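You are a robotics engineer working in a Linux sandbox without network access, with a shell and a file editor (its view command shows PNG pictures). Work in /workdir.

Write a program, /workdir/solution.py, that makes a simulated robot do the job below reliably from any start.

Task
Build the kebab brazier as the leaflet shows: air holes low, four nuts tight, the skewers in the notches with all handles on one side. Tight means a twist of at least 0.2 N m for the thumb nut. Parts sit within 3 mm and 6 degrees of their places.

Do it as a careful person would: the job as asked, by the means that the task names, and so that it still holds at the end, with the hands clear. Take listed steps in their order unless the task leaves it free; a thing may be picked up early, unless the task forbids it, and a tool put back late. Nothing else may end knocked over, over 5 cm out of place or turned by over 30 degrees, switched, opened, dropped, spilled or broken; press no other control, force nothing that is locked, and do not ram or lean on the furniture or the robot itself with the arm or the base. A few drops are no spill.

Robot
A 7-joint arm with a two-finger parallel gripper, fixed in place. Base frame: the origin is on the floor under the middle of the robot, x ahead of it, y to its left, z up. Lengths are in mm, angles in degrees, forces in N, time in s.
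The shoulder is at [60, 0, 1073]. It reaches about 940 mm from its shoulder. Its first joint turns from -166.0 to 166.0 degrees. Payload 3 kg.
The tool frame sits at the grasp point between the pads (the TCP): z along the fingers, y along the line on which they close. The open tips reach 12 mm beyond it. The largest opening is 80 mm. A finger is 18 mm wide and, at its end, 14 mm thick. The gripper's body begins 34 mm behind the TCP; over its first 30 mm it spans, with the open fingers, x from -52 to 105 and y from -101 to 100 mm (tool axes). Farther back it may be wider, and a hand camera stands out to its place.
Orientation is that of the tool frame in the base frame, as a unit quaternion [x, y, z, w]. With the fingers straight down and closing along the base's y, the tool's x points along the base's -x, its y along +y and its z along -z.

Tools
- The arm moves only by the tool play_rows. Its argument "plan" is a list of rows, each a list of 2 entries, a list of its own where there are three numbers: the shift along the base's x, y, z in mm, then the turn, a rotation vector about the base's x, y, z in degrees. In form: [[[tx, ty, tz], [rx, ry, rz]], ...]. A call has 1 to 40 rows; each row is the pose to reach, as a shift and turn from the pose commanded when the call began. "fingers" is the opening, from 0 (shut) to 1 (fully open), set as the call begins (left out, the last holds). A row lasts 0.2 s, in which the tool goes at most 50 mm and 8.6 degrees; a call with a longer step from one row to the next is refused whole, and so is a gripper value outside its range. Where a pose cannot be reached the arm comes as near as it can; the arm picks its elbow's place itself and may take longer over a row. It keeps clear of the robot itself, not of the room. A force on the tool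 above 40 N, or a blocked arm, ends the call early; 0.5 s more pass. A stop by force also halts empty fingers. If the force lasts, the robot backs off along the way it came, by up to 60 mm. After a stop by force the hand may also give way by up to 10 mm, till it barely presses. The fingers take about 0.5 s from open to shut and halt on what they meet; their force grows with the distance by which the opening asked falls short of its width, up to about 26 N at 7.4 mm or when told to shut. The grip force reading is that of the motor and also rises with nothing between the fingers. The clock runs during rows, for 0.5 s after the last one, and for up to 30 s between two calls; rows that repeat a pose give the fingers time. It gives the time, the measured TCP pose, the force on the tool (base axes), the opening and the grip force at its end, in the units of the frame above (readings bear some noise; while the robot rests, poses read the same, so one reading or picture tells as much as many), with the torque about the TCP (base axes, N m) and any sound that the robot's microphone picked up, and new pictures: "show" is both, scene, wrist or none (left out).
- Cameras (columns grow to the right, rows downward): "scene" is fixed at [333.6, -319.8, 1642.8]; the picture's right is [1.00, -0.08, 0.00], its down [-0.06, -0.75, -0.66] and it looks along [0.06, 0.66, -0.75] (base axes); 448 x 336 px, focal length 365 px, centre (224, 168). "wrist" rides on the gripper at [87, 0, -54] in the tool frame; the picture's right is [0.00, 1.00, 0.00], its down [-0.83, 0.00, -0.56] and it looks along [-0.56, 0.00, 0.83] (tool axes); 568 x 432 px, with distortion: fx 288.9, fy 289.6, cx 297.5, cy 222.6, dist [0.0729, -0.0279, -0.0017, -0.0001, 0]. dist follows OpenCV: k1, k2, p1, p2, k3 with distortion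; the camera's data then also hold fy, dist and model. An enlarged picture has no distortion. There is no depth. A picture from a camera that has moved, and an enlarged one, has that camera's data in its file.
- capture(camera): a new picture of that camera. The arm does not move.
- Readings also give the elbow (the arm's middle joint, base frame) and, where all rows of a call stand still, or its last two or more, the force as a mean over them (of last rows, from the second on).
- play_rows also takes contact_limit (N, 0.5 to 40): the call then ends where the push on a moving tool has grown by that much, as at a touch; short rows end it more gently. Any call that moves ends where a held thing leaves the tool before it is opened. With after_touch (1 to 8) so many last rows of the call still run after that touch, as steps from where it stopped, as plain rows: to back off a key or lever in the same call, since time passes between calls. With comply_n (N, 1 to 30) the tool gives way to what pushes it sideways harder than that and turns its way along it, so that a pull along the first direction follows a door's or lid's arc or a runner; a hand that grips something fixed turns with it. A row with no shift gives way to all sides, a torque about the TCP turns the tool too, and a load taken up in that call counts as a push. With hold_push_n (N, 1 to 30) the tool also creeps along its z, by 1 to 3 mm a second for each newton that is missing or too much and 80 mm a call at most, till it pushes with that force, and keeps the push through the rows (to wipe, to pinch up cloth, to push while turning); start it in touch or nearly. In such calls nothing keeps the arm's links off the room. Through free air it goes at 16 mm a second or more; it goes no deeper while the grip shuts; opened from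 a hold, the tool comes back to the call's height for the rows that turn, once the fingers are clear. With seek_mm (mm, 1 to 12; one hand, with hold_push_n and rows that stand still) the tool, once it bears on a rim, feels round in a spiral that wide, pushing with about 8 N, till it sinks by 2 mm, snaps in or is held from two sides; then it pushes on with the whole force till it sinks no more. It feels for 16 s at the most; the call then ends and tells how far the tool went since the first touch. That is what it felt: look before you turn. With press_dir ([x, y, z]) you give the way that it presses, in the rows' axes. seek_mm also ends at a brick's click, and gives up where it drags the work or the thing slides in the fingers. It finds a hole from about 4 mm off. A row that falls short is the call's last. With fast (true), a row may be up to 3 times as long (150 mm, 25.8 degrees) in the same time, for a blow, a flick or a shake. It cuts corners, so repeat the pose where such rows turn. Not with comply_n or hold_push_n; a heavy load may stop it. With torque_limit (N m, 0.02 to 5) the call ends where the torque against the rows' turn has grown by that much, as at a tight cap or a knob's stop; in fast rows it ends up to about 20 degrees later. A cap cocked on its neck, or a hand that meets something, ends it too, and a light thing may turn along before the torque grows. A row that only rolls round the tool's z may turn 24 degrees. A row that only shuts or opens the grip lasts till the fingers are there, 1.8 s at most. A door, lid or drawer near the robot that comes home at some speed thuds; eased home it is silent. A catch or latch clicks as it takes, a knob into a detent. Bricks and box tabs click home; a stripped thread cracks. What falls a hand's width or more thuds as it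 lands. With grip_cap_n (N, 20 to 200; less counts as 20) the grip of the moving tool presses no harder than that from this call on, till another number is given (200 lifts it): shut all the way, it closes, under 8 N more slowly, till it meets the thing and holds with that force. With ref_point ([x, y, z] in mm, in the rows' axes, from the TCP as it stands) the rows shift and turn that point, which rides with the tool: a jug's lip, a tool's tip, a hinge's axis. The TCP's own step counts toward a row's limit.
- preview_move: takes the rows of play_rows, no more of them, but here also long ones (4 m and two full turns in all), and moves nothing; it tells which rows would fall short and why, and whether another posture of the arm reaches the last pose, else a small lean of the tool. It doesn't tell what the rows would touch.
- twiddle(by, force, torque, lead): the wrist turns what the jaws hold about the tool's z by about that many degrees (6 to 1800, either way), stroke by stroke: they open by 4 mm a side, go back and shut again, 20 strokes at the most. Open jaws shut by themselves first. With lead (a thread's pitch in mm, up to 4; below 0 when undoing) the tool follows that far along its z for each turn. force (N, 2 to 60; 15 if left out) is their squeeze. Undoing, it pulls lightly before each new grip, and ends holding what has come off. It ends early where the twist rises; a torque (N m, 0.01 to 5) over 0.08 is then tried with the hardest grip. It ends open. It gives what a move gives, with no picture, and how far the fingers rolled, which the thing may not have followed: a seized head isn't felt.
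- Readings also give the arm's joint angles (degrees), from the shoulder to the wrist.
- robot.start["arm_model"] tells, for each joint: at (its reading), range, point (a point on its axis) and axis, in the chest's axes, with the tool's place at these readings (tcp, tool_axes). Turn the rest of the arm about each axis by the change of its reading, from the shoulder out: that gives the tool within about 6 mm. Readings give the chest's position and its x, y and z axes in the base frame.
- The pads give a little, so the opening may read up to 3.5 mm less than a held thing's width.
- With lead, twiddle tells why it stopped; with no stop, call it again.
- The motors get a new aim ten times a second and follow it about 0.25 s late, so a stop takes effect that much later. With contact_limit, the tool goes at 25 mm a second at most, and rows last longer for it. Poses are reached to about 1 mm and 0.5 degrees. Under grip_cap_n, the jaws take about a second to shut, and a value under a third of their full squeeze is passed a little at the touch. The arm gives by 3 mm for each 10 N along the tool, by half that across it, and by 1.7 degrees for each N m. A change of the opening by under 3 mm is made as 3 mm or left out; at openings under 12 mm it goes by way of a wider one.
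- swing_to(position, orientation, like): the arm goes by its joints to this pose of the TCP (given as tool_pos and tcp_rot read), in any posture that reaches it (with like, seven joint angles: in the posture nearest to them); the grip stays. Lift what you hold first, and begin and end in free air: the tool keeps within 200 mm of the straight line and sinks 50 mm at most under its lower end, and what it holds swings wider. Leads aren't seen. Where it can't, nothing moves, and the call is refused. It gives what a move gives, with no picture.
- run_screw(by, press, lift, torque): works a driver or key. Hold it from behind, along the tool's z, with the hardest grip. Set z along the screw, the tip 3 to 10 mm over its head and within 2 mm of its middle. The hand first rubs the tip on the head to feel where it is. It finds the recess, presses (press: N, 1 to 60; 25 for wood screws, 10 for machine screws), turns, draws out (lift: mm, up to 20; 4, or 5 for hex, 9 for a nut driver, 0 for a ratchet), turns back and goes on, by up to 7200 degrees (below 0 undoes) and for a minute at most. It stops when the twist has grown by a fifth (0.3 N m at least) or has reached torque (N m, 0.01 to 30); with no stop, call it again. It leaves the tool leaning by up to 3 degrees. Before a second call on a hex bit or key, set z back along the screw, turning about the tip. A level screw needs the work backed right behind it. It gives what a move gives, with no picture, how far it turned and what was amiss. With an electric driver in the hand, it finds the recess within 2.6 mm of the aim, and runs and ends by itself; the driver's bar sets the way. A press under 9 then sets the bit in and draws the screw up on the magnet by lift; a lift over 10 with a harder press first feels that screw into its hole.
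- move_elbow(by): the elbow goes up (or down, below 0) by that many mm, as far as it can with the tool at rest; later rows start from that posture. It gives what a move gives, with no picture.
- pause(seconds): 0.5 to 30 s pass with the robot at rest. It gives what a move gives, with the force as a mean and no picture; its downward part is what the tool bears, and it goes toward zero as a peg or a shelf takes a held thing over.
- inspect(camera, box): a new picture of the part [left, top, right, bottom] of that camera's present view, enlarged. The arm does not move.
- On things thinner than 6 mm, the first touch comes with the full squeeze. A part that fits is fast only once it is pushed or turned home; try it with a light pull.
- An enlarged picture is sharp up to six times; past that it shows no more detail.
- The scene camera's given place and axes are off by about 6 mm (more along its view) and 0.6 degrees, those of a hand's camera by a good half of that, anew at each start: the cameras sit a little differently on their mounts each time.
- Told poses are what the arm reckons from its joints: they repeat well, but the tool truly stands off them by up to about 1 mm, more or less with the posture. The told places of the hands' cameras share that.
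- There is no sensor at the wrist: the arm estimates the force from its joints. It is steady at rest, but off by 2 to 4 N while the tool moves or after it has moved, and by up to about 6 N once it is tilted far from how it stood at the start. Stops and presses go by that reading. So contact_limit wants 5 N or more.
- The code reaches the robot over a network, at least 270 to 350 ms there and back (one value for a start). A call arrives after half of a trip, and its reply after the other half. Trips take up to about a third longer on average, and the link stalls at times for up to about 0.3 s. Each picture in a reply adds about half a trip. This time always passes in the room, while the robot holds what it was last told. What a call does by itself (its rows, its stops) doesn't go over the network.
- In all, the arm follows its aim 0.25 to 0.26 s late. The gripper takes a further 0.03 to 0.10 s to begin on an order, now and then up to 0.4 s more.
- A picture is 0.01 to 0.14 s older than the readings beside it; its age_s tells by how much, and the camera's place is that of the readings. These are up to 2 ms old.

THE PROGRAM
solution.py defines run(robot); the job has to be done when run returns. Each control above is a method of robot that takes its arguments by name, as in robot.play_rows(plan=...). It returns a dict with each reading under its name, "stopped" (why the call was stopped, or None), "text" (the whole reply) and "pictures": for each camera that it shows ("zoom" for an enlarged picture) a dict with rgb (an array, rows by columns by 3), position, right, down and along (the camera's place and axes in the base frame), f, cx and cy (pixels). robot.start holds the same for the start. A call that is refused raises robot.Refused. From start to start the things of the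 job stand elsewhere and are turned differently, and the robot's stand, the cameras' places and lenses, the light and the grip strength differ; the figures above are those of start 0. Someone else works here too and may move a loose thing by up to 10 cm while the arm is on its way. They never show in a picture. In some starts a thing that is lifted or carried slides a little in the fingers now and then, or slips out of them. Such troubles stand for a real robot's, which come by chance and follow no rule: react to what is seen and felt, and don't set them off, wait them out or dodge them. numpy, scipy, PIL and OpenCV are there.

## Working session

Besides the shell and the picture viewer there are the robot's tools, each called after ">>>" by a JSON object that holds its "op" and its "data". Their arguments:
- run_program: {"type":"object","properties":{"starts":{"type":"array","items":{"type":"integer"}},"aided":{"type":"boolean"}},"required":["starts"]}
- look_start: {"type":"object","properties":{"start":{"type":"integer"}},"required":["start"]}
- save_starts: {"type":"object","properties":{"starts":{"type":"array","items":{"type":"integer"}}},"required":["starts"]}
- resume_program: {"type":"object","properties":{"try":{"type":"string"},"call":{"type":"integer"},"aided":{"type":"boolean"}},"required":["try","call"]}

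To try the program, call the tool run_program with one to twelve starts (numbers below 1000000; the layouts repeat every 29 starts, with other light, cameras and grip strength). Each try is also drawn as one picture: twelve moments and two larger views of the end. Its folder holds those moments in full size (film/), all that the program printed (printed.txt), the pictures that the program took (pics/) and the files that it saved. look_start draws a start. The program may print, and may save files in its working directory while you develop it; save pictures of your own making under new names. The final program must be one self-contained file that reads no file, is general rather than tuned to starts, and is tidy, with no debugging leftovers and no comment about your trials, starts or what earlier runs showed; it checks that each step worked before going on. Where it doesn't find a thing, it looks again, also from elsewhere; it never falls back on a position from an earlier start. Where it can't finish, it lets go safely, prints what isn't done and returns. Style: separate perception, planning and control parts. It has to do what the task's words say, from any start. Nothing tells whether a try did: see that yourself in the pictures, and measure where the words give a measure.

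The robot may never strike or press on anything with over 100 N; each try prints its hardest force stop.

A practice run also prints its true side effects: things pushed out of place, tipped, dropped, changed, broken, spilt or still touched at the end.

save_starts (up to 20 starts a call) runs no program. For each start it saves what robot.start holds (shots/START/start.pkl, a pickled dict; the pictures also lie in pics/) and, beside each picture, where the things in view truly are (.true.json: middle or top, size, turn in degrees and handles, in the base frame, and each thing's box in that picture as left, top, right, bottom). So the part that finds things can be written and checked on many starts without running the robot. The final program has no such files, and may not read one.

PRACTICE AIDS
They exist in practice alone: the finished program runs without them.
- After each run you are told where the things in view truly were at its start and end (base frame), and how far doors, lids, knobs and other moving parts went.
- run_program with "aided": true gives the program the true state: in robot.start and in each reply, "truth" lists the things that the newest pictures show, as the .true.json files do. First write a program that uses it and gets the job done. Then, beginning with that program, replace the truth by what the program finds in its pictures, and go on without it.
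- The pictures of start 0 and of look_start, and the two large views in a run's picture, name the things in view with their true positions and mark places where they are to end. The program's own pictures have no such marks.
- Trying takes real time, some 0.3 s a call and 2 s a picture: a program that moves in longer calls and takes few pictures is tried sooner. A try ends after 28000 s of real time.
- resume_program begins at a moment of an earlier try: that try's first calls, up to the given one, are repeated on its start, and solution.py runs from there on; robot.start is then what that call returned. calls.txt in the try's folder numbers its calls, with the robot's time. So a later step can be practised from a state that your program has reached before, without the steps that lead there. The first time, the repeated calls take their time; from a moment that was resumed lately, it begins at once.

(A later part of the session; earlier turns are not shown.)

```bash
cd /workdir && cat src/30_camera.py src/35_search.py src/40_calibration.py
```

```text
# ----------------------------------------------------------------------------
# Perception: pictures, and the fit of a known shape to its outline in them
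# ----------------------------------------------------------------------------

class View:
    """A straightened, balanced picture with its camera's pose and what of the hand is in the way."""

    def __init__(self, picture, correction=np.eye(4), balance=np.ones(3), hand=NOTHING):
        self.focal = np.array([picture["f"], picture.get("fy", picture["f"])], float)
        self.centre = np.array([picture["cx"], picture["cy"]], float) - 0.5
        self.size = np.array(picture["rgb"].shape[1::-1])
        self.matrix = np.r_[np.c_[np.diag(self.focal), self.centre], [UP]]
        columns, rows = cv2.initUndistortRectifyMap(self.matrix, np.array(picture.get("dist", np.zeros(5)), float),
                                                    None, self.matrix, tuple(self.size), cv2.CV_32FC1)
        straight = cv2.remap(picture["rgb"], columns, rows, cv2.INTER_CUBIC, borderMode=cv2.BORDER_REPLICATE)
        self.rgb = straight.astype(np.float32) * np.float32(balance)
        self.valid = (columns > 1) & (columns < self.size[0] - 2) & (rows > 1) & (rows < self.size[1] - 2)
        left, _, right = np.linalg.svd(np.array([picture["right"], picture["down"], picture["along"]], float).T)
        self.told = pose(picture["position"], left @ right)
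        self.pose = self.told @ correction
        self.hand = hand
        self.cues = {}

    @property
    def position(self):
        return self.pose[:3, 3]

    def cue(self, measure):
        if measure not in self.cues:
            self.cues[measure] = measure(cv2.GaussianBlur(self.rgb, (0, 0), 0.7)).astype(np.float32)
        return self.cues[measure]

    def pixels(self, local):
        return local[..., :2] / np.maximum(local[..., 2:], 1e-3) * self.focal + self.centre

    def project(self, points):
        return self.pixels(transform(inverse(self.pose), points))

    def rays(self, pixels):
        """Directions in the camera's frame, 1 deep."""
        return np.c_[(np.reshape(pixels, (-1, 2)) - self.centre) / self.focal, np.ones(np.size(pixels) // 2)]

    def at_height(self, pixels, height):
        rays = self.rays(pixels) @ self.pose[:3, :3].T
        return self.position + rays * ((height - self.position[2]) / np.minimum(rays[:, 2], -1e-3))[:, None]

    def pixel_size(self, point):
        return float(np.linalg.norm(point - self.position) / self.focal[0])

    def mask(self, solid):
        """The pixels that a solid covers."""
        image = np.zeros(self.rgb.shape[:2], np.uint8)
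        for corners in map(rim, solid.at(inverse(self.pose)).corners()):
            if corners is not None:
                cv2.fillConvexPoly(image, np.round(np.clip(self.pixels(corners), -3e4, 3e4)).astype(np.int32), 1)
        return image

    def clear(self):
        """1 where the picture shows the room, 0 where it shows the hand or nothing."""
        if "clear" not in self.cues:
            blocked = cv2.dilate(self.mask(self.hand), np.ones((5, 5), np.uint8)) > 0
            self.cues["clear"] = (self.valid & ~blocked).astype(np.float32)
        return self.cues["clear"]


def sample(image, pixels):
    """Interpolated values at pixels; 0 outside of the picture."""
    pixels = np.atleast_2d(np.float32(np.clip(pixels, -100, 1e4)))
    if not pixels.size:
        return np.zeros(pixels.shape[:-1] + image.shape[2:])
    values = cv2.remap(image, pixels.reshape(len(pixels), -1, 2), None, cv2.INTER_LINEAR)
    return values.reshape(pixels.shape[:-1] + image.shape[2:])


def rim(piece, near=8.0):
    """The corners, in order, of the outline of a convex piece that is given in a camera's frame."""
    ahead, behind = piece[piece[:, 2] >= near], piece[piece[:, 2] < near]
    if len(ahead) and len(behind):
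        share = (ahead[:, None, 2:] - near) / (ahead[:, None, 2:] - behind[None, :, 2:])
        ahead = np.vstack([ahead, (ahead[:, None] * (1 - share) + behind[None] * share).reshape(-1, 3)])
    if len(ahead) < 3:
        return None
    order = cv2.convexHull((1000 * ahead[:, :2] / ahead[:, 2:]).astype(np.float32), returnPoints=False)[:, 0]
    return ahead[order] if len(order) > 2 else None


def outline(view, shape, frame, others=NOTHING, spacing=4.0):
    """Points of a shape's visible outline (in its own frame), their pixels and outward normals."""
    to_camera = inverse(view.pose) @ frame
    rims = [corners for corners in map(rim, placed(to_camera, shape)) if corners is not None]
    flats = [view.pixels(corners) for corners in rims]
    sides = [np.roll(flat, -1, 0) - flat for flat in flats]
    outwards = [unit(np.c_[side[:, 1], -side[:, 0]]) for side in sides]
    points, normals, owners = [np.zeros((0, 3))], [np.zeros((0, 2))], [np.zeros(0)]
    for index, (corners, side) in enumerate(zip(rims, sides)):
        run = np.r_[0, np.cumsum(np.linalg.norm(side, axis=1))]
        marks = np.arange(min(spacing, run[-1]) / 2, run[-1], spacing)
        first = np.clip(np.searchsorted(run, marks) - 1, 0, None)
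        start, end = corners[first], np.roll(corners, -1, 0)[first]
        share = ((marks - run[first]) / np.diff(run)[first])[:, None]
        share = share / end[:, 2:] / (share / end[:, 2:] + (1 - share) / start[:, 2:])
        points.append(start + (end - start) * share)
        normals.append(outwards[index][first])
        owners.append(np.full(len(marks), index))
    points, normals, owners = map(np.concatenate, (points, normals, owners))
    pixels = view.pixels(points)
    keep = sample(view.clear(), pixels[:, None] + normals[:, None] * [[-3], [3]]).min(1, initial=1) > 0.99
    for index, (flat, outward) in enumerate(zip(flats, outwards)):
        keep &= (owners == index) | np.any((pixels + 2.5 * normals) @ outward.T > np.sum(flat * outward, 1), axis=1)
    keep[keep] = ~others.hides(view.position, transform(view.pose, points[keep]), 1.0)
    return transform(inverse(to_camera), points[keep]), pixels[keep], normals[keep]


def find_edges(view, colour, pixels, normals, reach):
    """How far along each normal the colour ends, in pixels; NaN where no edge shows."""
    if not len(pixels):
        return np.zeros(0)
    steps = np.arange(-np.ceil(reach) - 4, np.ceil(reach) + 4.1, 0.5)
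    lines = pixels[:, None] + normals[:, None] * steps[None, :, None]
    if colour is MIRROR:
        slopes = gaussian_filter1d(sample(view.cue(logarithm), lines), 2.0, axis=1, order=1)
        drop = 7.0 * np.linalg.norm(slopes + 1.5 * (slopes - slopes.mean(2, keepdims=True)), axis=2)
    else:
        drop = -6.5 * gaussian_filter1d(sample(view.cue(colour.contrast), lines), 2.0, axis=1, order=1)
    usable = minimum_filter1d(sample(view.clear(), lines), 9, axis=1) > 0.99
    peaks = usable & (np.abs(steps) <= reach) & (drop >= np.roll(drop, 1, 1)) & (drop >= np.roll(drop, -1, 1))
    strength = np.where(peaks, drop, 0) * (1 - 0.4 * np.abs(steps) / reach)
    best = np.clip(strength.argmax(1), 8, len(steps) - 9)
    rows = np.arange(len(best))[:, None]
    found = strength.max(1) > 0.12

    # Colour ratios are not linear in the blur, so the edge itself is placed by plain intensity.
    window = sample(view.rgb, lines)[rows, best[:, None] + np.arange(-8, 9)]
    contrast = unit(window[:, 2:5].mean(1) - window[:, 12:15].mean(1))
    slope = -gaussian_filter1d(np.einsum("nsc,nc->ns", window, contrast), 1.4, axis=1, order=1)
    peak = slope[:, 5:12].argmax(1) + 5
    before, at, after = slope[rows, peak[:, None] + np.arange(-1, 2)].T
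    fraction = np.clip(0.5 * (before - after) / np.minimum(before - 2 * at + after, -1e-6), -1, 1)
    return np.where(found, steps[best] + 0.5 * (peak - 8 + fraction), np.nan)


Edges = namedtuple("Edges", "points pixels normals")


class Fit(namedtuple("Fit", "pose count tried")):
    """A pose, with the number of outline points that agree with it and of those that should show."""

    @property
    def support(self):
        return self.count / max(self.tried, 1)


def merit(fit):
    return fit.count * fit.support


def match_outline(view, features, frame, reach, others=NOTHING):
    """The edges near the expected outlines, and the number of outline points that were tried."""
    matches, tried = [], 0
    for feature in features:
        points, pixels, normals = outline(view, feature.shape, frame, others)
        offsets = find_edges(view, feature.colour, pixels, normals, reach)
        good = np.isfinite(offsets)
        matches.append((points[good], (pixels + normals * offsets[:, None])[good], normals[good]))
        tried += len(points)
    return Edges(*map(np.vstack, zip(*matches))), tried


def edge_errors(view, to_camera, edges):
    return np.sum((view.pixels(transform(to_camera, edges.points)) - edges.pixels) * edges.normals, axis=1)


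def robust_solve(errors, start, spread, scale, rounds=4):
    """Gauss-Newton with outliers weighted down and a prior of that spread about zero."""
    values = np.array(start, float)
    prior = 1.0 / np.asarray(spread, float) ** 2
    error = errors(values)
    jacobian = np.stack([(errors(values + 0.01 * axis) - error) / 0.01 for axis in np.eye(len(values))], 1)
    for _ in range(rounds):
        weighted = jacobian.T / (1 + (error / scale) ** 2) ** 2 / max(scale, 1.0) ** 2
        values -= np.linalg.solve(weighted @ jacobian + np.diag(prior), weighted @ error + prior * values)
        error = errors(values)
    return values


def fit_pose(views, features, guess, spread, search, pivot=np.eye(4), others=NOTHING):
    """Refine a thing's pose from its outlines.

    spread is the expected error of the guess along and about the axes of pivot (a frame on the
    thing), 0 where it is exact. search is how far off, in mm, the outline may lie at first.
    """
    spread = np.asarray(spread, float)
    free = spread > 0

    def moved(values):
        step = np.zeros(6)
        step[free] = values
        return guess @ pivot @ nudge(step) @ inverse(pivot)

    def errors(values):
        frame = moved(values)
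        return np.concatenate([edge_errors(view, camera @ frame, edges)
                               for view, camera, (edges, _) in zip(views, cameras, matches)])

    cameras = [inverse(view.pose) for view in views]
    grains = [view.pixel_size(transform(guess, pivot[:3, 3])) for view in views]
    finest = min(grains, default=1.0)
    values = np.zeros(free.sum())
    for reach in np.geomspace(max(search / finest, 3.0), 2.5, 2 + int(np.log2(1 + search / finest))):
        matches = [match_outline(view, features, moved(values), max(reach * finest / grain, 2.5), others)
                   for view, grain in zip(views, grains)]
        tried = sum(count for _, count in matches)
        if sum(len(edges.points) for edges, _ in matches) < 6:
            return Fit(guess, 0, tried)
        values = robust_solve(errors, values, spread[free], max(0.55 * reach, 0.8))
    return Fit(moved(values), int(np.sum(np.abs(errors(values)) < max(1.2, 0.25 / finest))), tried)
# ----------------------------------------------------------------------------
# Perception: finding things by the colours that several pictures agree on
# ----------------------------------------------------------------------------

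def spread_out(points, count):
    """Some of the points, as far from each other as may be."""
    chosen = [int(np.linalg.norm(points - points.mean(0), axis=1).argmin())]
    gaps = np.full(len(points), np.inf)
    while len(chosen) < min(count, len(points)):
        gaps = np.minimum(gaps, np.linalg.norm(points - points[chosen[-1]], axis=1))
        chosen.append(int(gaps.argmax()))
    return points[chosen]


def probe_points(patch, margin=7.0, count=30):
    """Points within a coloured solid and points just beside it, as seen from above."""
    within = patch.grown(-3).skin(4.0)
    skin = patch.skin(3.0)
    around = (skin[:, None] + margin * np.array([heading(way) for way in range(0, 360, 45)])).reshape(-1, 3)
    beside = around[cKDTree(skin[:, :2]).query(around[:, :2])[0] > margin - 1]
    return spread_out(within, count), spread_out(beside, count)


class ColourSpace:
    """How much each point over the table looks like a colour, as a mean over the pictures that show it."""

    STOREY = 4.0

    def __init__(self, views, centre, reach, height=104.0, cell=2.5, known=(), quorum=0.5):
        self.views = views
        self.known = list(known)
        self.origin = np.array(centre, float) - (reach, reach, 0)
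        self.step = np.array([cell, cell, self.STOREY])
        self.shape = np.array([2 * reach / cell + 1, 2 * reach / cell + 1, height / self.STOREY + 1]).astype(int)
        self.volumes = {}
        self.coverage = np.maximum(self.gather([view.clear() for view in views], 20.0), 20.0 * quorum).astype(np.uint8)

    def gather(self, images, gain, divisor=None):
        volume = np.zeros(self.shape[::-1], np.uint8)
        for storey in range(self.shape[2]):
            plane = np.c_[np.diag(self.step)[:, :2], self.origin + UP * storey * self.STOREY]
            total = np.zeros(self.shape[1::-1], np.float32)
            for view, image in zip(self.views, images):
                mapping = view.matrix @ inverse(view.pose)[:3] @ np.vstack([plane, UP])
                total += cv2.warpPerspective(image, mapping, tuple(self.shape[:2]),
                                             flags=cv2.INTER_LINEAR | cv2.WARP_INVERSE_MAP)
            volume[storey] = np.clip(total * gain / (1 if divisor is None else divisor[storey]), 0, 255)
        return volume

    def volume(self, colour):
        """The likeness to a colour, less what the known things of that colour account for."""
        if colour not in self.volumes:
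            known = Solid.union(thing.solid.grown(2) for thing in self.known
                                if thing.kind is LEAFLET or colour in thing.kind.colours)
            images = [view.cue(colour.likeness) * view.clear() * (1 - view.mask(known)) for view in self.views]
            self.volumes[colour] = self.gather(images, 255 * 20.0, self.coverage)
        return self.volumes[colour]

    def cells(self, points):
        cells = np.clip(np.rint((points - self.origin) / self.step).astype(int), 0, self.shape - 1)
        return (cells[..., 2] * self.shape[1] + cells[..., 1]) * self.shape[0] + cells[..., 0]

    def search(self, patches, stance, folds, least=0.25, lifts=1, count=25):
        """Poses of a stance that put the patches on their colours, with their scores, the best first.

        It is tried at so many lifts, two storeys apart.
        """
        solids = [patch.solid.at(stance) for patch in patches]
        probes = [probe_points(solid, 3 * self.step[0]) for solid in solids]
        anchor = probes[0][0][0]
        storey = int(np.clip(round(anchor[2] / self.STOREY), 0, self.shape[2] - 1))
        seeds = np.argwhere(self.volume(patches[0].colour)[storey::2][:lifts] > 100)[:, ::-1] * (1, 1, 2)
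        seeds = seeds[(seeds[:, 0] + 3 * seeds[:, 1]) % (1 + min(len(seeds) // 3000, 4)) == 0] * self.step + self.origin
        to_anchor = shift(-anchor[0], -anchor[1])
        radius = np.linalg.norm((probes[0][1] - anchor)[:, :2], axis=1).max()
        yaws = np.arange(0, 360 / folds, np.degrees(1.6 * self.step[0] / radius))
        middle = self.origin + self.step * (self.shape // 2) * (1, 1, 0)
        starts = self.cells(seeds)[:, None] - self.cells(middle)
        scores = np.zeros((len(yaws), len(seeds)))
        for (index, yaw), (patch, sides) in product(enumerate(yaws), zip(patches, probes)):
            for sign, points in zip((1, -1), sides):
                cells = starts + self.cells(transform(level_pose(*middle, yaw) @ to_anchor, points))
                scores[index] += sign * self.volume(patch.colour).take(cells, mode="clip").mean(1)
        best, turns, found = scores.max(0) / 255 / len(patches), yaws[scores.argmax(0)], []
        while len(best) and best.max() > least and len(found) < count:
            index = best.argmax()
            frame = level_pose(*seeds[index], turns[index]) @ to_anchor
            found.append((float(best[index]), frame @ stance))
            best[solids[0].at(frame).grown(6).contains(seeds + UP * anchor[2])] = 0
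            best[index] = 0
        return found
# ----------------------------------------------------------------------------
# Perception: where the hand's camera truly sits
# ----------------------------------------------------------------------------

Shot = namedtuple("Shot", "picture tool opening")


def table_balance(pictures, centre):
    """Gains that make the table round a point neutral and about 1 bright."""
    around = box(spaced(-250, 250, 8), spaced(-200, 200, 8), [0]) @ turn(z=bearing(centre) + 90)[:3, :3].T + centre
    colours = np.vstack([sample(view.rgb, view.project(around)) for view in map(View, pictures)])
    colours = colours[colours.min(1) > 0]
    brightness = colours.mean(1)
    return 1.1 / np.median(colours[brightness >= np.median(brightness)], axis=0)


def pad_view(shots, balance):
    """The pads on a light ground, merged from many pictures, with the camera shifted so that they fit."""
    picture, tool, opening = shots[0]
    merged = np.percentile([shot.picture["rgb"] for shot in shots], 85, axis=0).astype(np.float32)
    view = View(dict(picture, rgb=merged), balance=balance)
    brightness = view.rgb.mean(2)
    expected = [view.mask(Solid(frame, half).at(tool))
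                for frame, half in zip(pad_solid(opening).frames, pad_solid(opening).halves)]
    seen = []
    for mask in expected:
        window = cv2.dilate(mask, np.ones((91, 91), np.uint8)) > 0
        dark = window & (brightness < np.percentile(brightness[window], (8, 40)).mean())
        _, labels, sizes, _ = cv2.connectedComponentsWithStats(dark.astype(np.uint8))
        if len(sizes) < 2:
            raise Setback("the pads do not show")
        seen.append(labels == 1 + sizes[1:, cv2.CC_STAT_AREA].argmax())

    def midpoint(masks):
        rays = view.rays([np.argwhere(mask).mean(0)[::-1] for mask in masks])
        return rays.mean(0) * (opening + 9) / abs(rays[1, 0] - rays[0, 0])

    view.pose = view.told @ pose(midpoint(expected) - midpoint(seen))
    view.hand = Solid.of((both(10), both(opening / 2 + 2), (-5, 13))).at(tool)
    return view


def calibrate(views, pads, shot, base):
    """The correction of the camera's told pose and the base's pose, from the outlines of base and pads."""
    first = inverse(pads.told) @ pads.pose
    half = shot.opening / 2
    outer = [np.vstack([box([9], (half, half + 9.09), (-4.68, 10.04)), box([-9], (half, half + 8.1), [-4.68])])]
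    pad_features = [Feature([piece * (1, side, 1) for piece in outer for side in (-1, 1)], BLACK)]
    spread = np.r_[[3, 3, 3, 0.5, 0.5, 0.5], [10, 10, 10, 5], [0.5, 0.5, 0.5, 0.06, 0.06, 0.06] * len(views)]

    def unpack(values):
        correction = first @ nudge(values[:6])
        cameras = [view.told @ nudge(own) @ correction for view, own in zip(views, values[10:].reshape(-1, 6))]
        frame = base @ level_pose(*values[6:10])
        return correction, cameras + [pads.told @ correction], [frame] * len(views) + [shot.tool]

    def errors(values):
        return np.concatenate([edge_errors(view, inverse(camera) @ frame, edges)
                               for view, edges, camera, frame in zip(everything, matches, *unpack(values)[1:])])

    everything = views + [pads]
    values = np.zeros(len(spread))
    for reach in (10, 6, 3, 2.5):
        matches = []
        for view, camera, frame in zip(everything, *unpack(values)[1:]):
            view.pose = camera
            matches.append(match_outline(view, pad_features if view is pads else BASE.features, frame, reach)[0])
        values = robust_solve(errors, values, spread, max(0.55 * reach, 0.8))
    correction, cameras, frames = unpack(values)
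    for view, camera in zip(everything, cameras):
        view.pose = camera
    if np.median(np.abs(errors(values))) > 0.6:
        raise Setback("the pictures of the base do not agree")
    return correction, frames[0]
```

```bash
cd /workdir && cat src/45_scene.py src/47_tracking.py src/48_fallen.py
```

```text
# ----------------------------------------------------------------------------
# Perception: what stands where on the table
# ----------------------------------------------------------------------------

STOCK = {BASE: 1, GRATE: 1, RAIL: 2, RACK: 1, REST: 1, POST: 4, NUT: 4, LEAFLET: 1, SKEWER: 5}
TABLE_HEIGHTS = (640.0, 860.0)


def nearest_views(views, point, count=5):
    showing = [view for view in views if sample(view.clear(), view.project(point)).item() > 0.5]
    return sorted(showing, key=lambda view: np.linalg.norm(view.position - point))[:count]


def likeness(views, colour, points):
    """How much some points look like a colour, as a mean over the pictures that show them."""
    shown, alike = np.sum([(sample(view.clear(), view.project(points)).sum(),
                            sample(view.cue(colour.likeness) * view.clear(), view.project(points)).sum())
                           for view in views], axis=0)
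    return alike / max(shown, 1e-6)


def break_in_edge(views, frame):
    """How much the gleaming edge along a frame's x fades at the origin, as between two plates."""
    gap, flanks = (transform(frame, box(xs, (-1, 0, 1), [0])) for xs in (spaced(-8, 8, 4), (-40, -32, -24, 24, 32, 40)))
    return likeness(views, GLEAM, flanks) - likeness(views, GLEAM, gap)


def work_centre(picture):
    """Roughly where the job lies, from the red and brass things in the scene camera's picture."""
    rgb = picture["rgb"].reshape(-1, 3).astype(float)
    view = View(picture, balance=1 / np.median(rgb, axis=0))
    pixels = np.argwhere((view.cue(RED.likeness) > 0.5) | (view.cue(BRASS.likeness) > 0.5))[:, ::-1]
    points = view.at_height(pixels, np.mean(TABLE_HEIGHTS) + 20)
    points = points[np.abs(np.linalg.norm(points[:, :2], axis=1) - 650) < 350]
    if len(points) < 10:
        return None
    crowd = cKDTree(points).query_ball_point(points, 300)
    return np.median(points[max(crowd, key=len)], axis=0)


def find_base(views, centre):
    """The base's pose, which also tells the table's height."""
    found = []
    for height in spaced(*TABLE_HEIGHTS, 20):
        space = ColourSpace(views, (*centre[:2], height), 550, 24, cell=5.0)
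        found += space.search(BASE.patches, np.eye(4), BASE.folds, least=0.5)[:1]
    for _, guess in sorted(found, key=lambda entry: -entry[0])[:3]:
        fit = fit_pose(nearest_views(views, guess[:3, 3]), BASE.features, guess, (15, 15, 20, 0, 0, 5), 20)
        if fit.support > 0.3:
            return fit.pose
    return None


class Scene:
    """The things that have been found, those that have been lost, and the ground: the part of the table that they span."""

    def __init__(self, base):
        self.table = base[2, 3]
        self.base = Thing(BASE, base)
        self.things = [self.base]
        self.lost = []
        self.ground = np.zeros((0, 2), np.float32)

    def supposing(self, gone=(), added=()):
        """The scene as it would be after a change."""
        scene = copy(self)
        scene.things = [thing for thing in self.things if thing not in gone] + list(added)
        return scene

    @property
    def rack(self):
        return self.of_kind(RACK)[0]

    @property
    def top(self):
        """How high over the table the parts reach."""
        return max(np.max(thing.solid.corners(), axis=(0, 1))[2] for thing in self.of_kind(BASE, *STEPS)) - self.table

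    def of_kind(self, *kinds):
        return [thing for thing in self.things if thing.kind in kinds]

    def solid(self, *without):
        return Solid.union([thing.solid for thing in self.things if thing not in without])

    def loose(self, *kinds):
        return [thing for thing in self.of_kind(*kinds) if thing.carrier is not self.base]

    def is_over_base(self, thing):
        return bool(np.all(np.abs(transform(inverse(self.base.pose), thing.centre)[:2]) < BASE.size[:2] / 2))

    def riders(self, carrier):
        return [thing for thing in self.things if thing.carrier is carrier]

    def move(self, thing, frame):
        for rider in self.riders(thing):
            rider.pose = frame @ inverse(thing.pose) @ rider.pose
        thing.pose = frame

    def missing(self):
        return [kind for kind, count in STOCK.items() if len(self.of_kind(kind)) < count]

    def forget(self, thing):
        if thing in self.things:
            self.things.remove(thing)
        if thing not in self.lost:
            self.lost.append(thing)

    def vacant(self, kind):
        """The seats of a kind that are still empty."""
        seated = [thing.pose for thing in self.of_kind(kind) if thing.carrier is self.base]
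        seats = [self.base.pose @ seat for seat in SEATS[kind]]
        return [seat for seat in seats if all(distance(seat, taken) > 15 for taken in seated)]

    def take_stock(self, views):
        """Find the things that are still missing."""
        space = ColourSpace(views, self.base.pose[:3, 3], 750)
        for kind in self.missing():
            for thing in self.discover(kind, space, STOCK[kind] - len(self.of_kind(kind))):
                if kind is RACK:
                    self.things += [Thing(plate, thing.pose @ place, thing) for plate, place in RACK_LOAD]
        feet = np.vstack([thing.skin for thing in self.things])
        self.ground = cv2.convexHull(np.float32(np.vstack([self.ground, feet[feet[:, 2] < self.table + 12, :2]])))[:, 0]

    def discover(self, kind, space, count):
        guesses = [guess for stance in kind.stances for guess in space.search(kind.patches, stance, kind.folds)]
        found = []
        for _, guess in sorted(guesses, key=lambda entry: -entry[0]):
            if len(found) < count and not self.is_taken(kind, guess):
                fit = self.examine(kind, guess, space.views)
                if fit.support > 0.4 and not self.is_taken(kind, fit.pose):
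                    found.append(Thing(kind, fit.pose))
                    self.things.append(found[-1])
        return found

    def is_taken(self, kind, frame):
        """Whether a known thing stands where this one is thought to show its colour."""
        points = transform(frame, kind.patches[0].solid.skin(10.0))
        alike = [thing for thing in self.things if set(thing.kind.colours) & set(kind.colours)]
        taken = self.solid().grown(1) + Solid.union(thing.solid.grown((2, 2, 30)) for thing in alike)
        return taken.contains(points).mean() > 0.3

    def laid(self, frame, stance):
        """A stance on the table, at a pose's place and heading."""
        return level_pose(*frame[:2, 3], self.table, yaw_of(frame)) @ shift(*-stance[:2, 3]) @ stance

    def examine(self, kind, guess, views):
        """The best fit of a thing near a rough guess."""
        middle = pose(kind.patches[0].solid.frames[:, :3, 3].mean(0))
        views = nearest_views(views, transform(guess, middle[:3, 3]))
        others = self.solid()

        def fit(features, start, spread, search):
            return fit_pose(views, features, start, spread, search, middle, others)

        if kind is SKEWER:
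            guess = fit(kind.features[:1], guess, (8, 5, 8, 0, 8, 8), 7).pose
            ways = [guess @ middle @ turn(z=way) @ inverse(middle) for way in (0, 180)]
            resting = [fit(kind.features, self.laid(way @ middle, stance @ middle) @ inverse(middle), (4, 3, 0, 0, 0, 3), 6)
                       for way in ways for stance in kind.stances[:2]]
            free = [fit(kind.features, way @ middle @ turn(y=dip) @ inverse(middle), (3, 2, 3, 0, 6, 3), 6)
                    for way in ways for dip in (-5, 0, 5)]
            fits = resting + [each._replace(count=0.9 * each.count) for each in free
                              if lowest(kind.solid.at(each.pose)) > self.table - 5
                              and all(distance(each.pose, other.pose) > 7 or angle(each.pose, other.pose) > 3.5
                                      for other in resting)]
        elif kind is RACK:
            edges, faces = ([piece for plate, place in RACK_LOAD for piece in placed(place, plate.details[index].shape)]
                            for index in (0, 1))
            features = [Feature(edges, STEEL), Feature(faces + kind.features[0].shape, WOOD)]
            rough = max((fit(features, guess @ shift(along), (10, 3, 0, 0, 0, 2), 6) for along in (-16, -8, 0, 8, 16)),
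                        key=lambda each: each.count).pose
            guess = max(kind.twins(rough), key=lambda twin: break_in_edge(views, twin @ shift(0, -SLOT_PITCH, 65)))
            fits = [fit(features, guess, (3, 3, 0, 0, 0, 1), 3)]
        elif kind is NUT:
            fits = [fit(kind.features, guess @ shift(3 * x, 3 * y), (5, 5, 0, 0, 0, 0), 4) for x, y in CORNERS]
        elif kind is POST:
            fits = [fit(kind.features, guess @ turn(z=yaw), (5, 5, 0, 0, 0, 20), 5) for yaw in (0, 30, 60)]
        elif kind is GRATE:
            bed = [Feature(kind.patches[0].solid.corners(), IRON)]
            rough = max((fit(bed, guess @ shift(along, across), (7, 7, 0, 0, 0, 4), 7)
                         for along, across in product((0, -12, 12), repeat=2)), key=merit).pose
            fits = [fit(kind.features, rough @ shift(along), (3, 3, 0, 0, 0, 1.5), 3) for along in range(-16, 17, 4)]
        elif kind is LEAFLET:
            fits = [fit(kind.features, guess, (15, 15, 0, 0, 0, 4), 15)]
        else:
            fits = [fit(kind.features, guess @ shift(along), (7, 7, 0, 0, 0, 4), 7) for along in (0, -10, 10, -20, 20)]
        return max(fits, key=lambda each: each.count)
# ----------------------------------------------------------------------------
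# Perception: following a known thing from close by
# ----------------------------------------------------------------------------

def track_standing(scene, thing, views, search, held=NOTHING):
    """The fit of a thing that should still be about where it was."""
    kind = thing.kind
    toppled = tilt_of(thing.pose) > 12
    features = kind.marks if toppled else kind.details if scene.is_over_base(thing) else kind.features
    spread = (search, search, 0, 0, 0, {POST: 8.0, NUT: 8.0 * toppled}.get(kind, 1.5))
    pivot, others = inverse(thing.pose) @ pose(thing.centre), (scene.solid(thing) + held).grown(-0.5)
    fits = [fit_pose(views, features, thing.pose, spread, search, pivot, others)]
    for way in range(0, 360, 90) if fits[0].support < 0.7 else ():
        start = pose(0.8 * search * heading(yaw_of(thing.pose) + way)) @ thing.pose
        fits.append(fit_pose(views, features, start, spread, search / 2, pivot, others))
    return max(fits, key=lambda fit: fit.count * (1.15 if fit is fits[0] else 1))


def track_carrier(scene, carrier, view, held):
    """The base or the rack as it shows from the arm's present posture."""
    return fit_pose([view], carrier.kind.features, carrier.pose, (1, 1, 0, 0, 0, 0.3), 3,
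                    others=scene.solid(carrier) + held)


def track_slots(scene, place, view, held):
    """A plate's place, moved to where its two posts truly stand."""
    posts = sorted(scene.of_kind(POST), key=lambda post: distance(post.pose, place))[:2]
    ends, seen = [], []
    for post in posts:
        ends.append(place @ shift(transform(inverse(place), post.centre)[0]))
        fit = track_standing(scene, post, [view], 2, held)
        trust = fit.count / (fit.count + 8) * (fit.support > 0.5 and distance(fit.pose, ends[-1]) < 4)
        seen.append(blend(ends[-1], fit.pose, trust)[:3, 3])
    skew = bearing(seen[1] - seen[0]) - bearing((ends[1] - ends[0])[:3, 3])
    return level_pose(*np.mean(seen, axis=0), yaw_of(place) + skew)


def track_held(scene, thing, view, tool):
    """The fit of a thing between the pads, where it may have slid and swung."""
    kind, pivot = thing.kind, inverse(thing.pose) @ tool
    edgewise = roll_of(pivot) > 45
    spread = (1.0, 0.4, 0 if kind in PLATES and not edgewise else 0.5, 0.3, 1.0, 0.3)
    features, others = kind.marks if edgewise else kind.details, scene.solid()

    def likelihood(fit):
        moved = inverse(tool) @ fit.pose @ pivot
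        return fit.support - 0.005 * (distance(moved, np.eye(4)) + angle(moved, np.eye(4)))

    starts = [tool @ shift(x, 0, z) @ turn(y=swing) @ inverse(pivot)
              for x, z in ((0, 0), (2, 0), (-2, 0), (4, 0), (-4, 0), (0, 2.5)) for swing in (0, 2.5, -2.5, 5, -5)]
    return max((fit_pose([view], features, start, spread, 1.5, pivot, others) for start in starts), key=likelihood)
# ----------------------------------------------------------------------------
# Perception: finding a thing that has fallen or been moved, however it lies
# ----------------------------------------------------------------------------

Fall = namedtuple("Fall", "attitudes variants likenesses")


def leanings(rolls, pitches):
    return [turn(y=pitch) @ turn(x=roll) for roll, pitch in product(rolls, pitches)]


def slides(*lengths):
    return [shift(length) for length in lengths]


FLIP = leanings((0, 180), [0])
ROLLS = leanings(range(0, 360, 15), [0])
HOLES_HIGH = [shift(z=36) @ turn(x=180)]
RAIL_ROLLS = leanings((0, 20, -20, 45, -45, 90, -90, 124, -124), [0])
NUT_TURNS = FLIP + [turn(z=yaw) @ turn(y=80) for yaw in range(0, 360, 45)]
POST_TURNS = [turn(z=roll) for roll in (0, 30, 60)]
FALLS = {POST: Fall(leanings([0], (0, 40, 70, 90)), POST_TURNS, POST_TURNS),
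         LONG_PLATE: Fall(leanings([90], range(0, 41, 5)), ROLLS, slides(0, 22, -22, 44, -44) + HOLES_HIGH),
         SHORT_PLATE: Fall(leanings([90], range(0, 91, 15)), ROLLS, slides(0, 26, -26) + HOLES_HIGH),
         GRATE: Fall(leanings((0, 20, 40), (0, 12, -12, 25, -25)), slides(0, 4, -4), slides(0, 12, -12, 24, -24)),
         RAIL: Fall(leanings([0], (0, 7, 15, 25, 40)), RAIL_ROLLS, RAIL_ROLLS + slides(12, -12, 38, -38, 76, -76)),
         NUT: Fall(FLIP, NUT_TURNS, NUT_TURNS),
         SKEWER: Fall(leanings([0], (0, 15, 35, 60)), [turn(), turn(z=180)], leanings([0], (0, 5, -5, 10, -10)))}


def seek_fallen(scene, kind, space, hints=(), tries=5):
    """The best free fit of a kind of thing: at the hinted poses, or where its colour shows unaccounted for."""
    fall, others = FALLS[kind], scene.solid().grown(-1)
    middle = kind.patches[0].solid.frames[:, :3, 3].mean(0)
    swing = float(np.clip(1200 / kind.size.max(), 6, 25))
    spread = {NUT: (7, 7, 7, 25, 25, 0), SKEWER: (7, 7, 7, 0, 10, 10)}.get(kind, (7, 7, 7, 15, swing, swing))

    def fit(start, search):
        views = nearest_views(space.views, transform(start, middle))
        found = fit_pose(views, kind.marks, start, spread, search, pose(middle), others)
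        skin = transform(found.pose, kind.skin)
        sunk = (skin[:, 2] < scene.table - 6) | others.grown(-2).contains(skin)
        return found if sunk.mean() < 0.1 else found._replace(count=0)

    def best(start, changes, search):
        return max((fit(start @ about(middle, change), search) for change in changes), key=merit)

    hinted = max((fit(hint, 5) for hint in hints), key=merit, default=None)
    fits = [best(hinted.pose, fall.likenesses, 4)] if hinted else []
    guesses = [guess for attitude in fall.attitudes
               for guess in space.search(kind.patches, kind.resting(attitude), 1, 0.2, lifts=14, count=3)]
    guesses = [guess for _, guess in sorted(guesses, key=lambda entry: -entry[0])]
    for attempt in range(tries):
        if not guesses or attempt and any(each.support > 0.75 and each.count > kind.size.max() for each in fits):
            break
        guess = guesses.pop(0)
        fits.append(best(best(guess, fall.variants, 7).pose, fall.likenesses, 4))
        guesses = [other for other in guesses if distance(other, guess) > 10 or angle(other, guess) > 15]
    return max(fits, key=merit, default=Fit(np.eye(4), 0, 0))


def levelled(kind, frame):
    """A round thing's pose, turned about its own axis till its y lies level."""
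    if kind is SKEWER:
        return frame @ turn(x=np.degrees(np.arctan2(-frame[2, 1], frame[2, 2])))
    return frame @ turn(z=np.degrees(np.arctan2(frame[2, 1], frame[2, 0]))) if kind is NUT else frame


def is_seated(kind, frame, seat):
    along, across, up = transform(inverse(seat), transform(frame, kind.middle)) - kind.middle
    raised = NUT_TRAVEL + 5 if kind is NUT else 0
    return (np.hypot(along, across) < (2.5 if kind in (GRATE, SKEWER) else 4) and -4 < up < 3.5 + raised
            and min(angle(frame, twin) for twin in kind.twins(seat)) < (12 if kind in (NUT, POST) else 5))


def is_slotted(thing, rack):
    skin = transform(inverse(rack.pose), thing.skin)
    foot = skin[skin[:, 2] < RACK.size[2] - 6]
    return len(foot) > 10 and np.abs(wrap(foot[:, 1], SLOT_PITCH)).mean() < 4 and np.abs(foot[:, 1]).max() < 54


def settle(scene, thing, frame, views):
    """Take a lost thing back into the scene at a pose: in a seat, in the rack, on the table or anyhow."""
    kind = thing.kind
    thing.pose, thing.carrier, thing.tight = levelled(kind, frame), None, False
    seats = [seat for seat in scene.vacant(kind) if is_seated(kind, thing.pose, seat)]
    if seats:
        thing.pose, thing.carrier = (pose(frame[:3, 3], seats[0][:3, :3]) if kind is NUT else seats[0]), scene.base
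    elif kind in PLATES:
        thing.carrier = scene.rack if is_slotted(thing, scene.rack) else None
    elif kind is not SKEWER and tilt_of(frame) < 12 and abs(frame[2, 3] - scene.table) < 5:
        upright = scene.examine(kind, scene.laid(thing.pose, np.eye(4)), views)
        if kind in (NUT, POST) or tilt_of(frame) < 4:
            thing.pose = upright.pose
    thing.fallen |= kind is not SKEWER and tilt_of(thing.pose) > 12
    scene.lost.remove(thing)
    scene.things.append(thing)


def seek_lost(scene, views, centre, reach):
    """Seek the lost things round a point; gives those that were found."""
    found = []
    for thing in list(scene.lost):
        space = ColourSpace(views, np.r_[centre[:2], scene.table], reach, 140, known=scene.things, quorum=2.5)
        slots = [scene.rack.pose @ slot for kind, slot in RACK_LOAD if kind is thing.kind]
        fit = seek_fallen(scene, thing.kind, space, [thing.pose] + scene.vacant(thing.kind) + slots)
        if fit.support > 0.5 and fit.count > 40:
            settle(scene, thing, fit.pose, views)
            found.append(thing)
    return found


def follow_carrier(scene, carrier, views):
    """Bring the pose of the base, the rack or the skewers' rest up to date."""
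    kind = carrier.kind
    fit = track_standing(scene, carrier, nearest_views(views, carrier.centre), 6)
    if fit.tried > 150 and fit.support < 0.45:
        rest = scene.supposing([carrier, *scene.riders(carrier)])
        space = ColourSpace(views, carrier.pose[:3, 3], 260, 30, known=rest.things)
        fits = [track_standing(rest, Thing(kind, guess), nearest_views(views, guess[:3, 3]), 10)
                for _, guess in space.search(kind.patches[:1], np.eye(4), kind.folds, count=3)]
        fit = max([fit] + fits, key=merit)
    if fit.count > 100 and fit.support > 0.35:
        scene.move(carrier, min(kind.twins(fit.pose), key=lambda twin: angle(twin, carrier.pose)))


def review(scene, views, suspect):
    """Find a suspect thing anew, and with it all round it that is no longer as it was."""
    place = suspect.centre
    if suspect.kind in STEPS:
        scene.forget(suspect)
    near = [thing for thing in scene.things if thing.solid.gap(place[:, None]) < 130]
    for thing in near:
        if thing.kind in (BASE, RACK, REST):
            follow_carrier(scene, thing, views)
    for thing in near:
        if thing.kind in STEPS and (thing.carrier is not scene.base or thing.kind is suspect.kind):
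            fit = track_standing(scene, thing, nearest_views(views, thing.centre), 4)
            if fit.tried > 40 and fit.support < {scene.base: 0.35, scene.rack: 0.5, None: 0.65}[thing.carrier]:
                scene.forget(thing)
            elif fit.tried > 40 and thing.carrier is not scene.base:
                thing.pose = fit.pose
    seek_lost(scene, views, place, 330)
```

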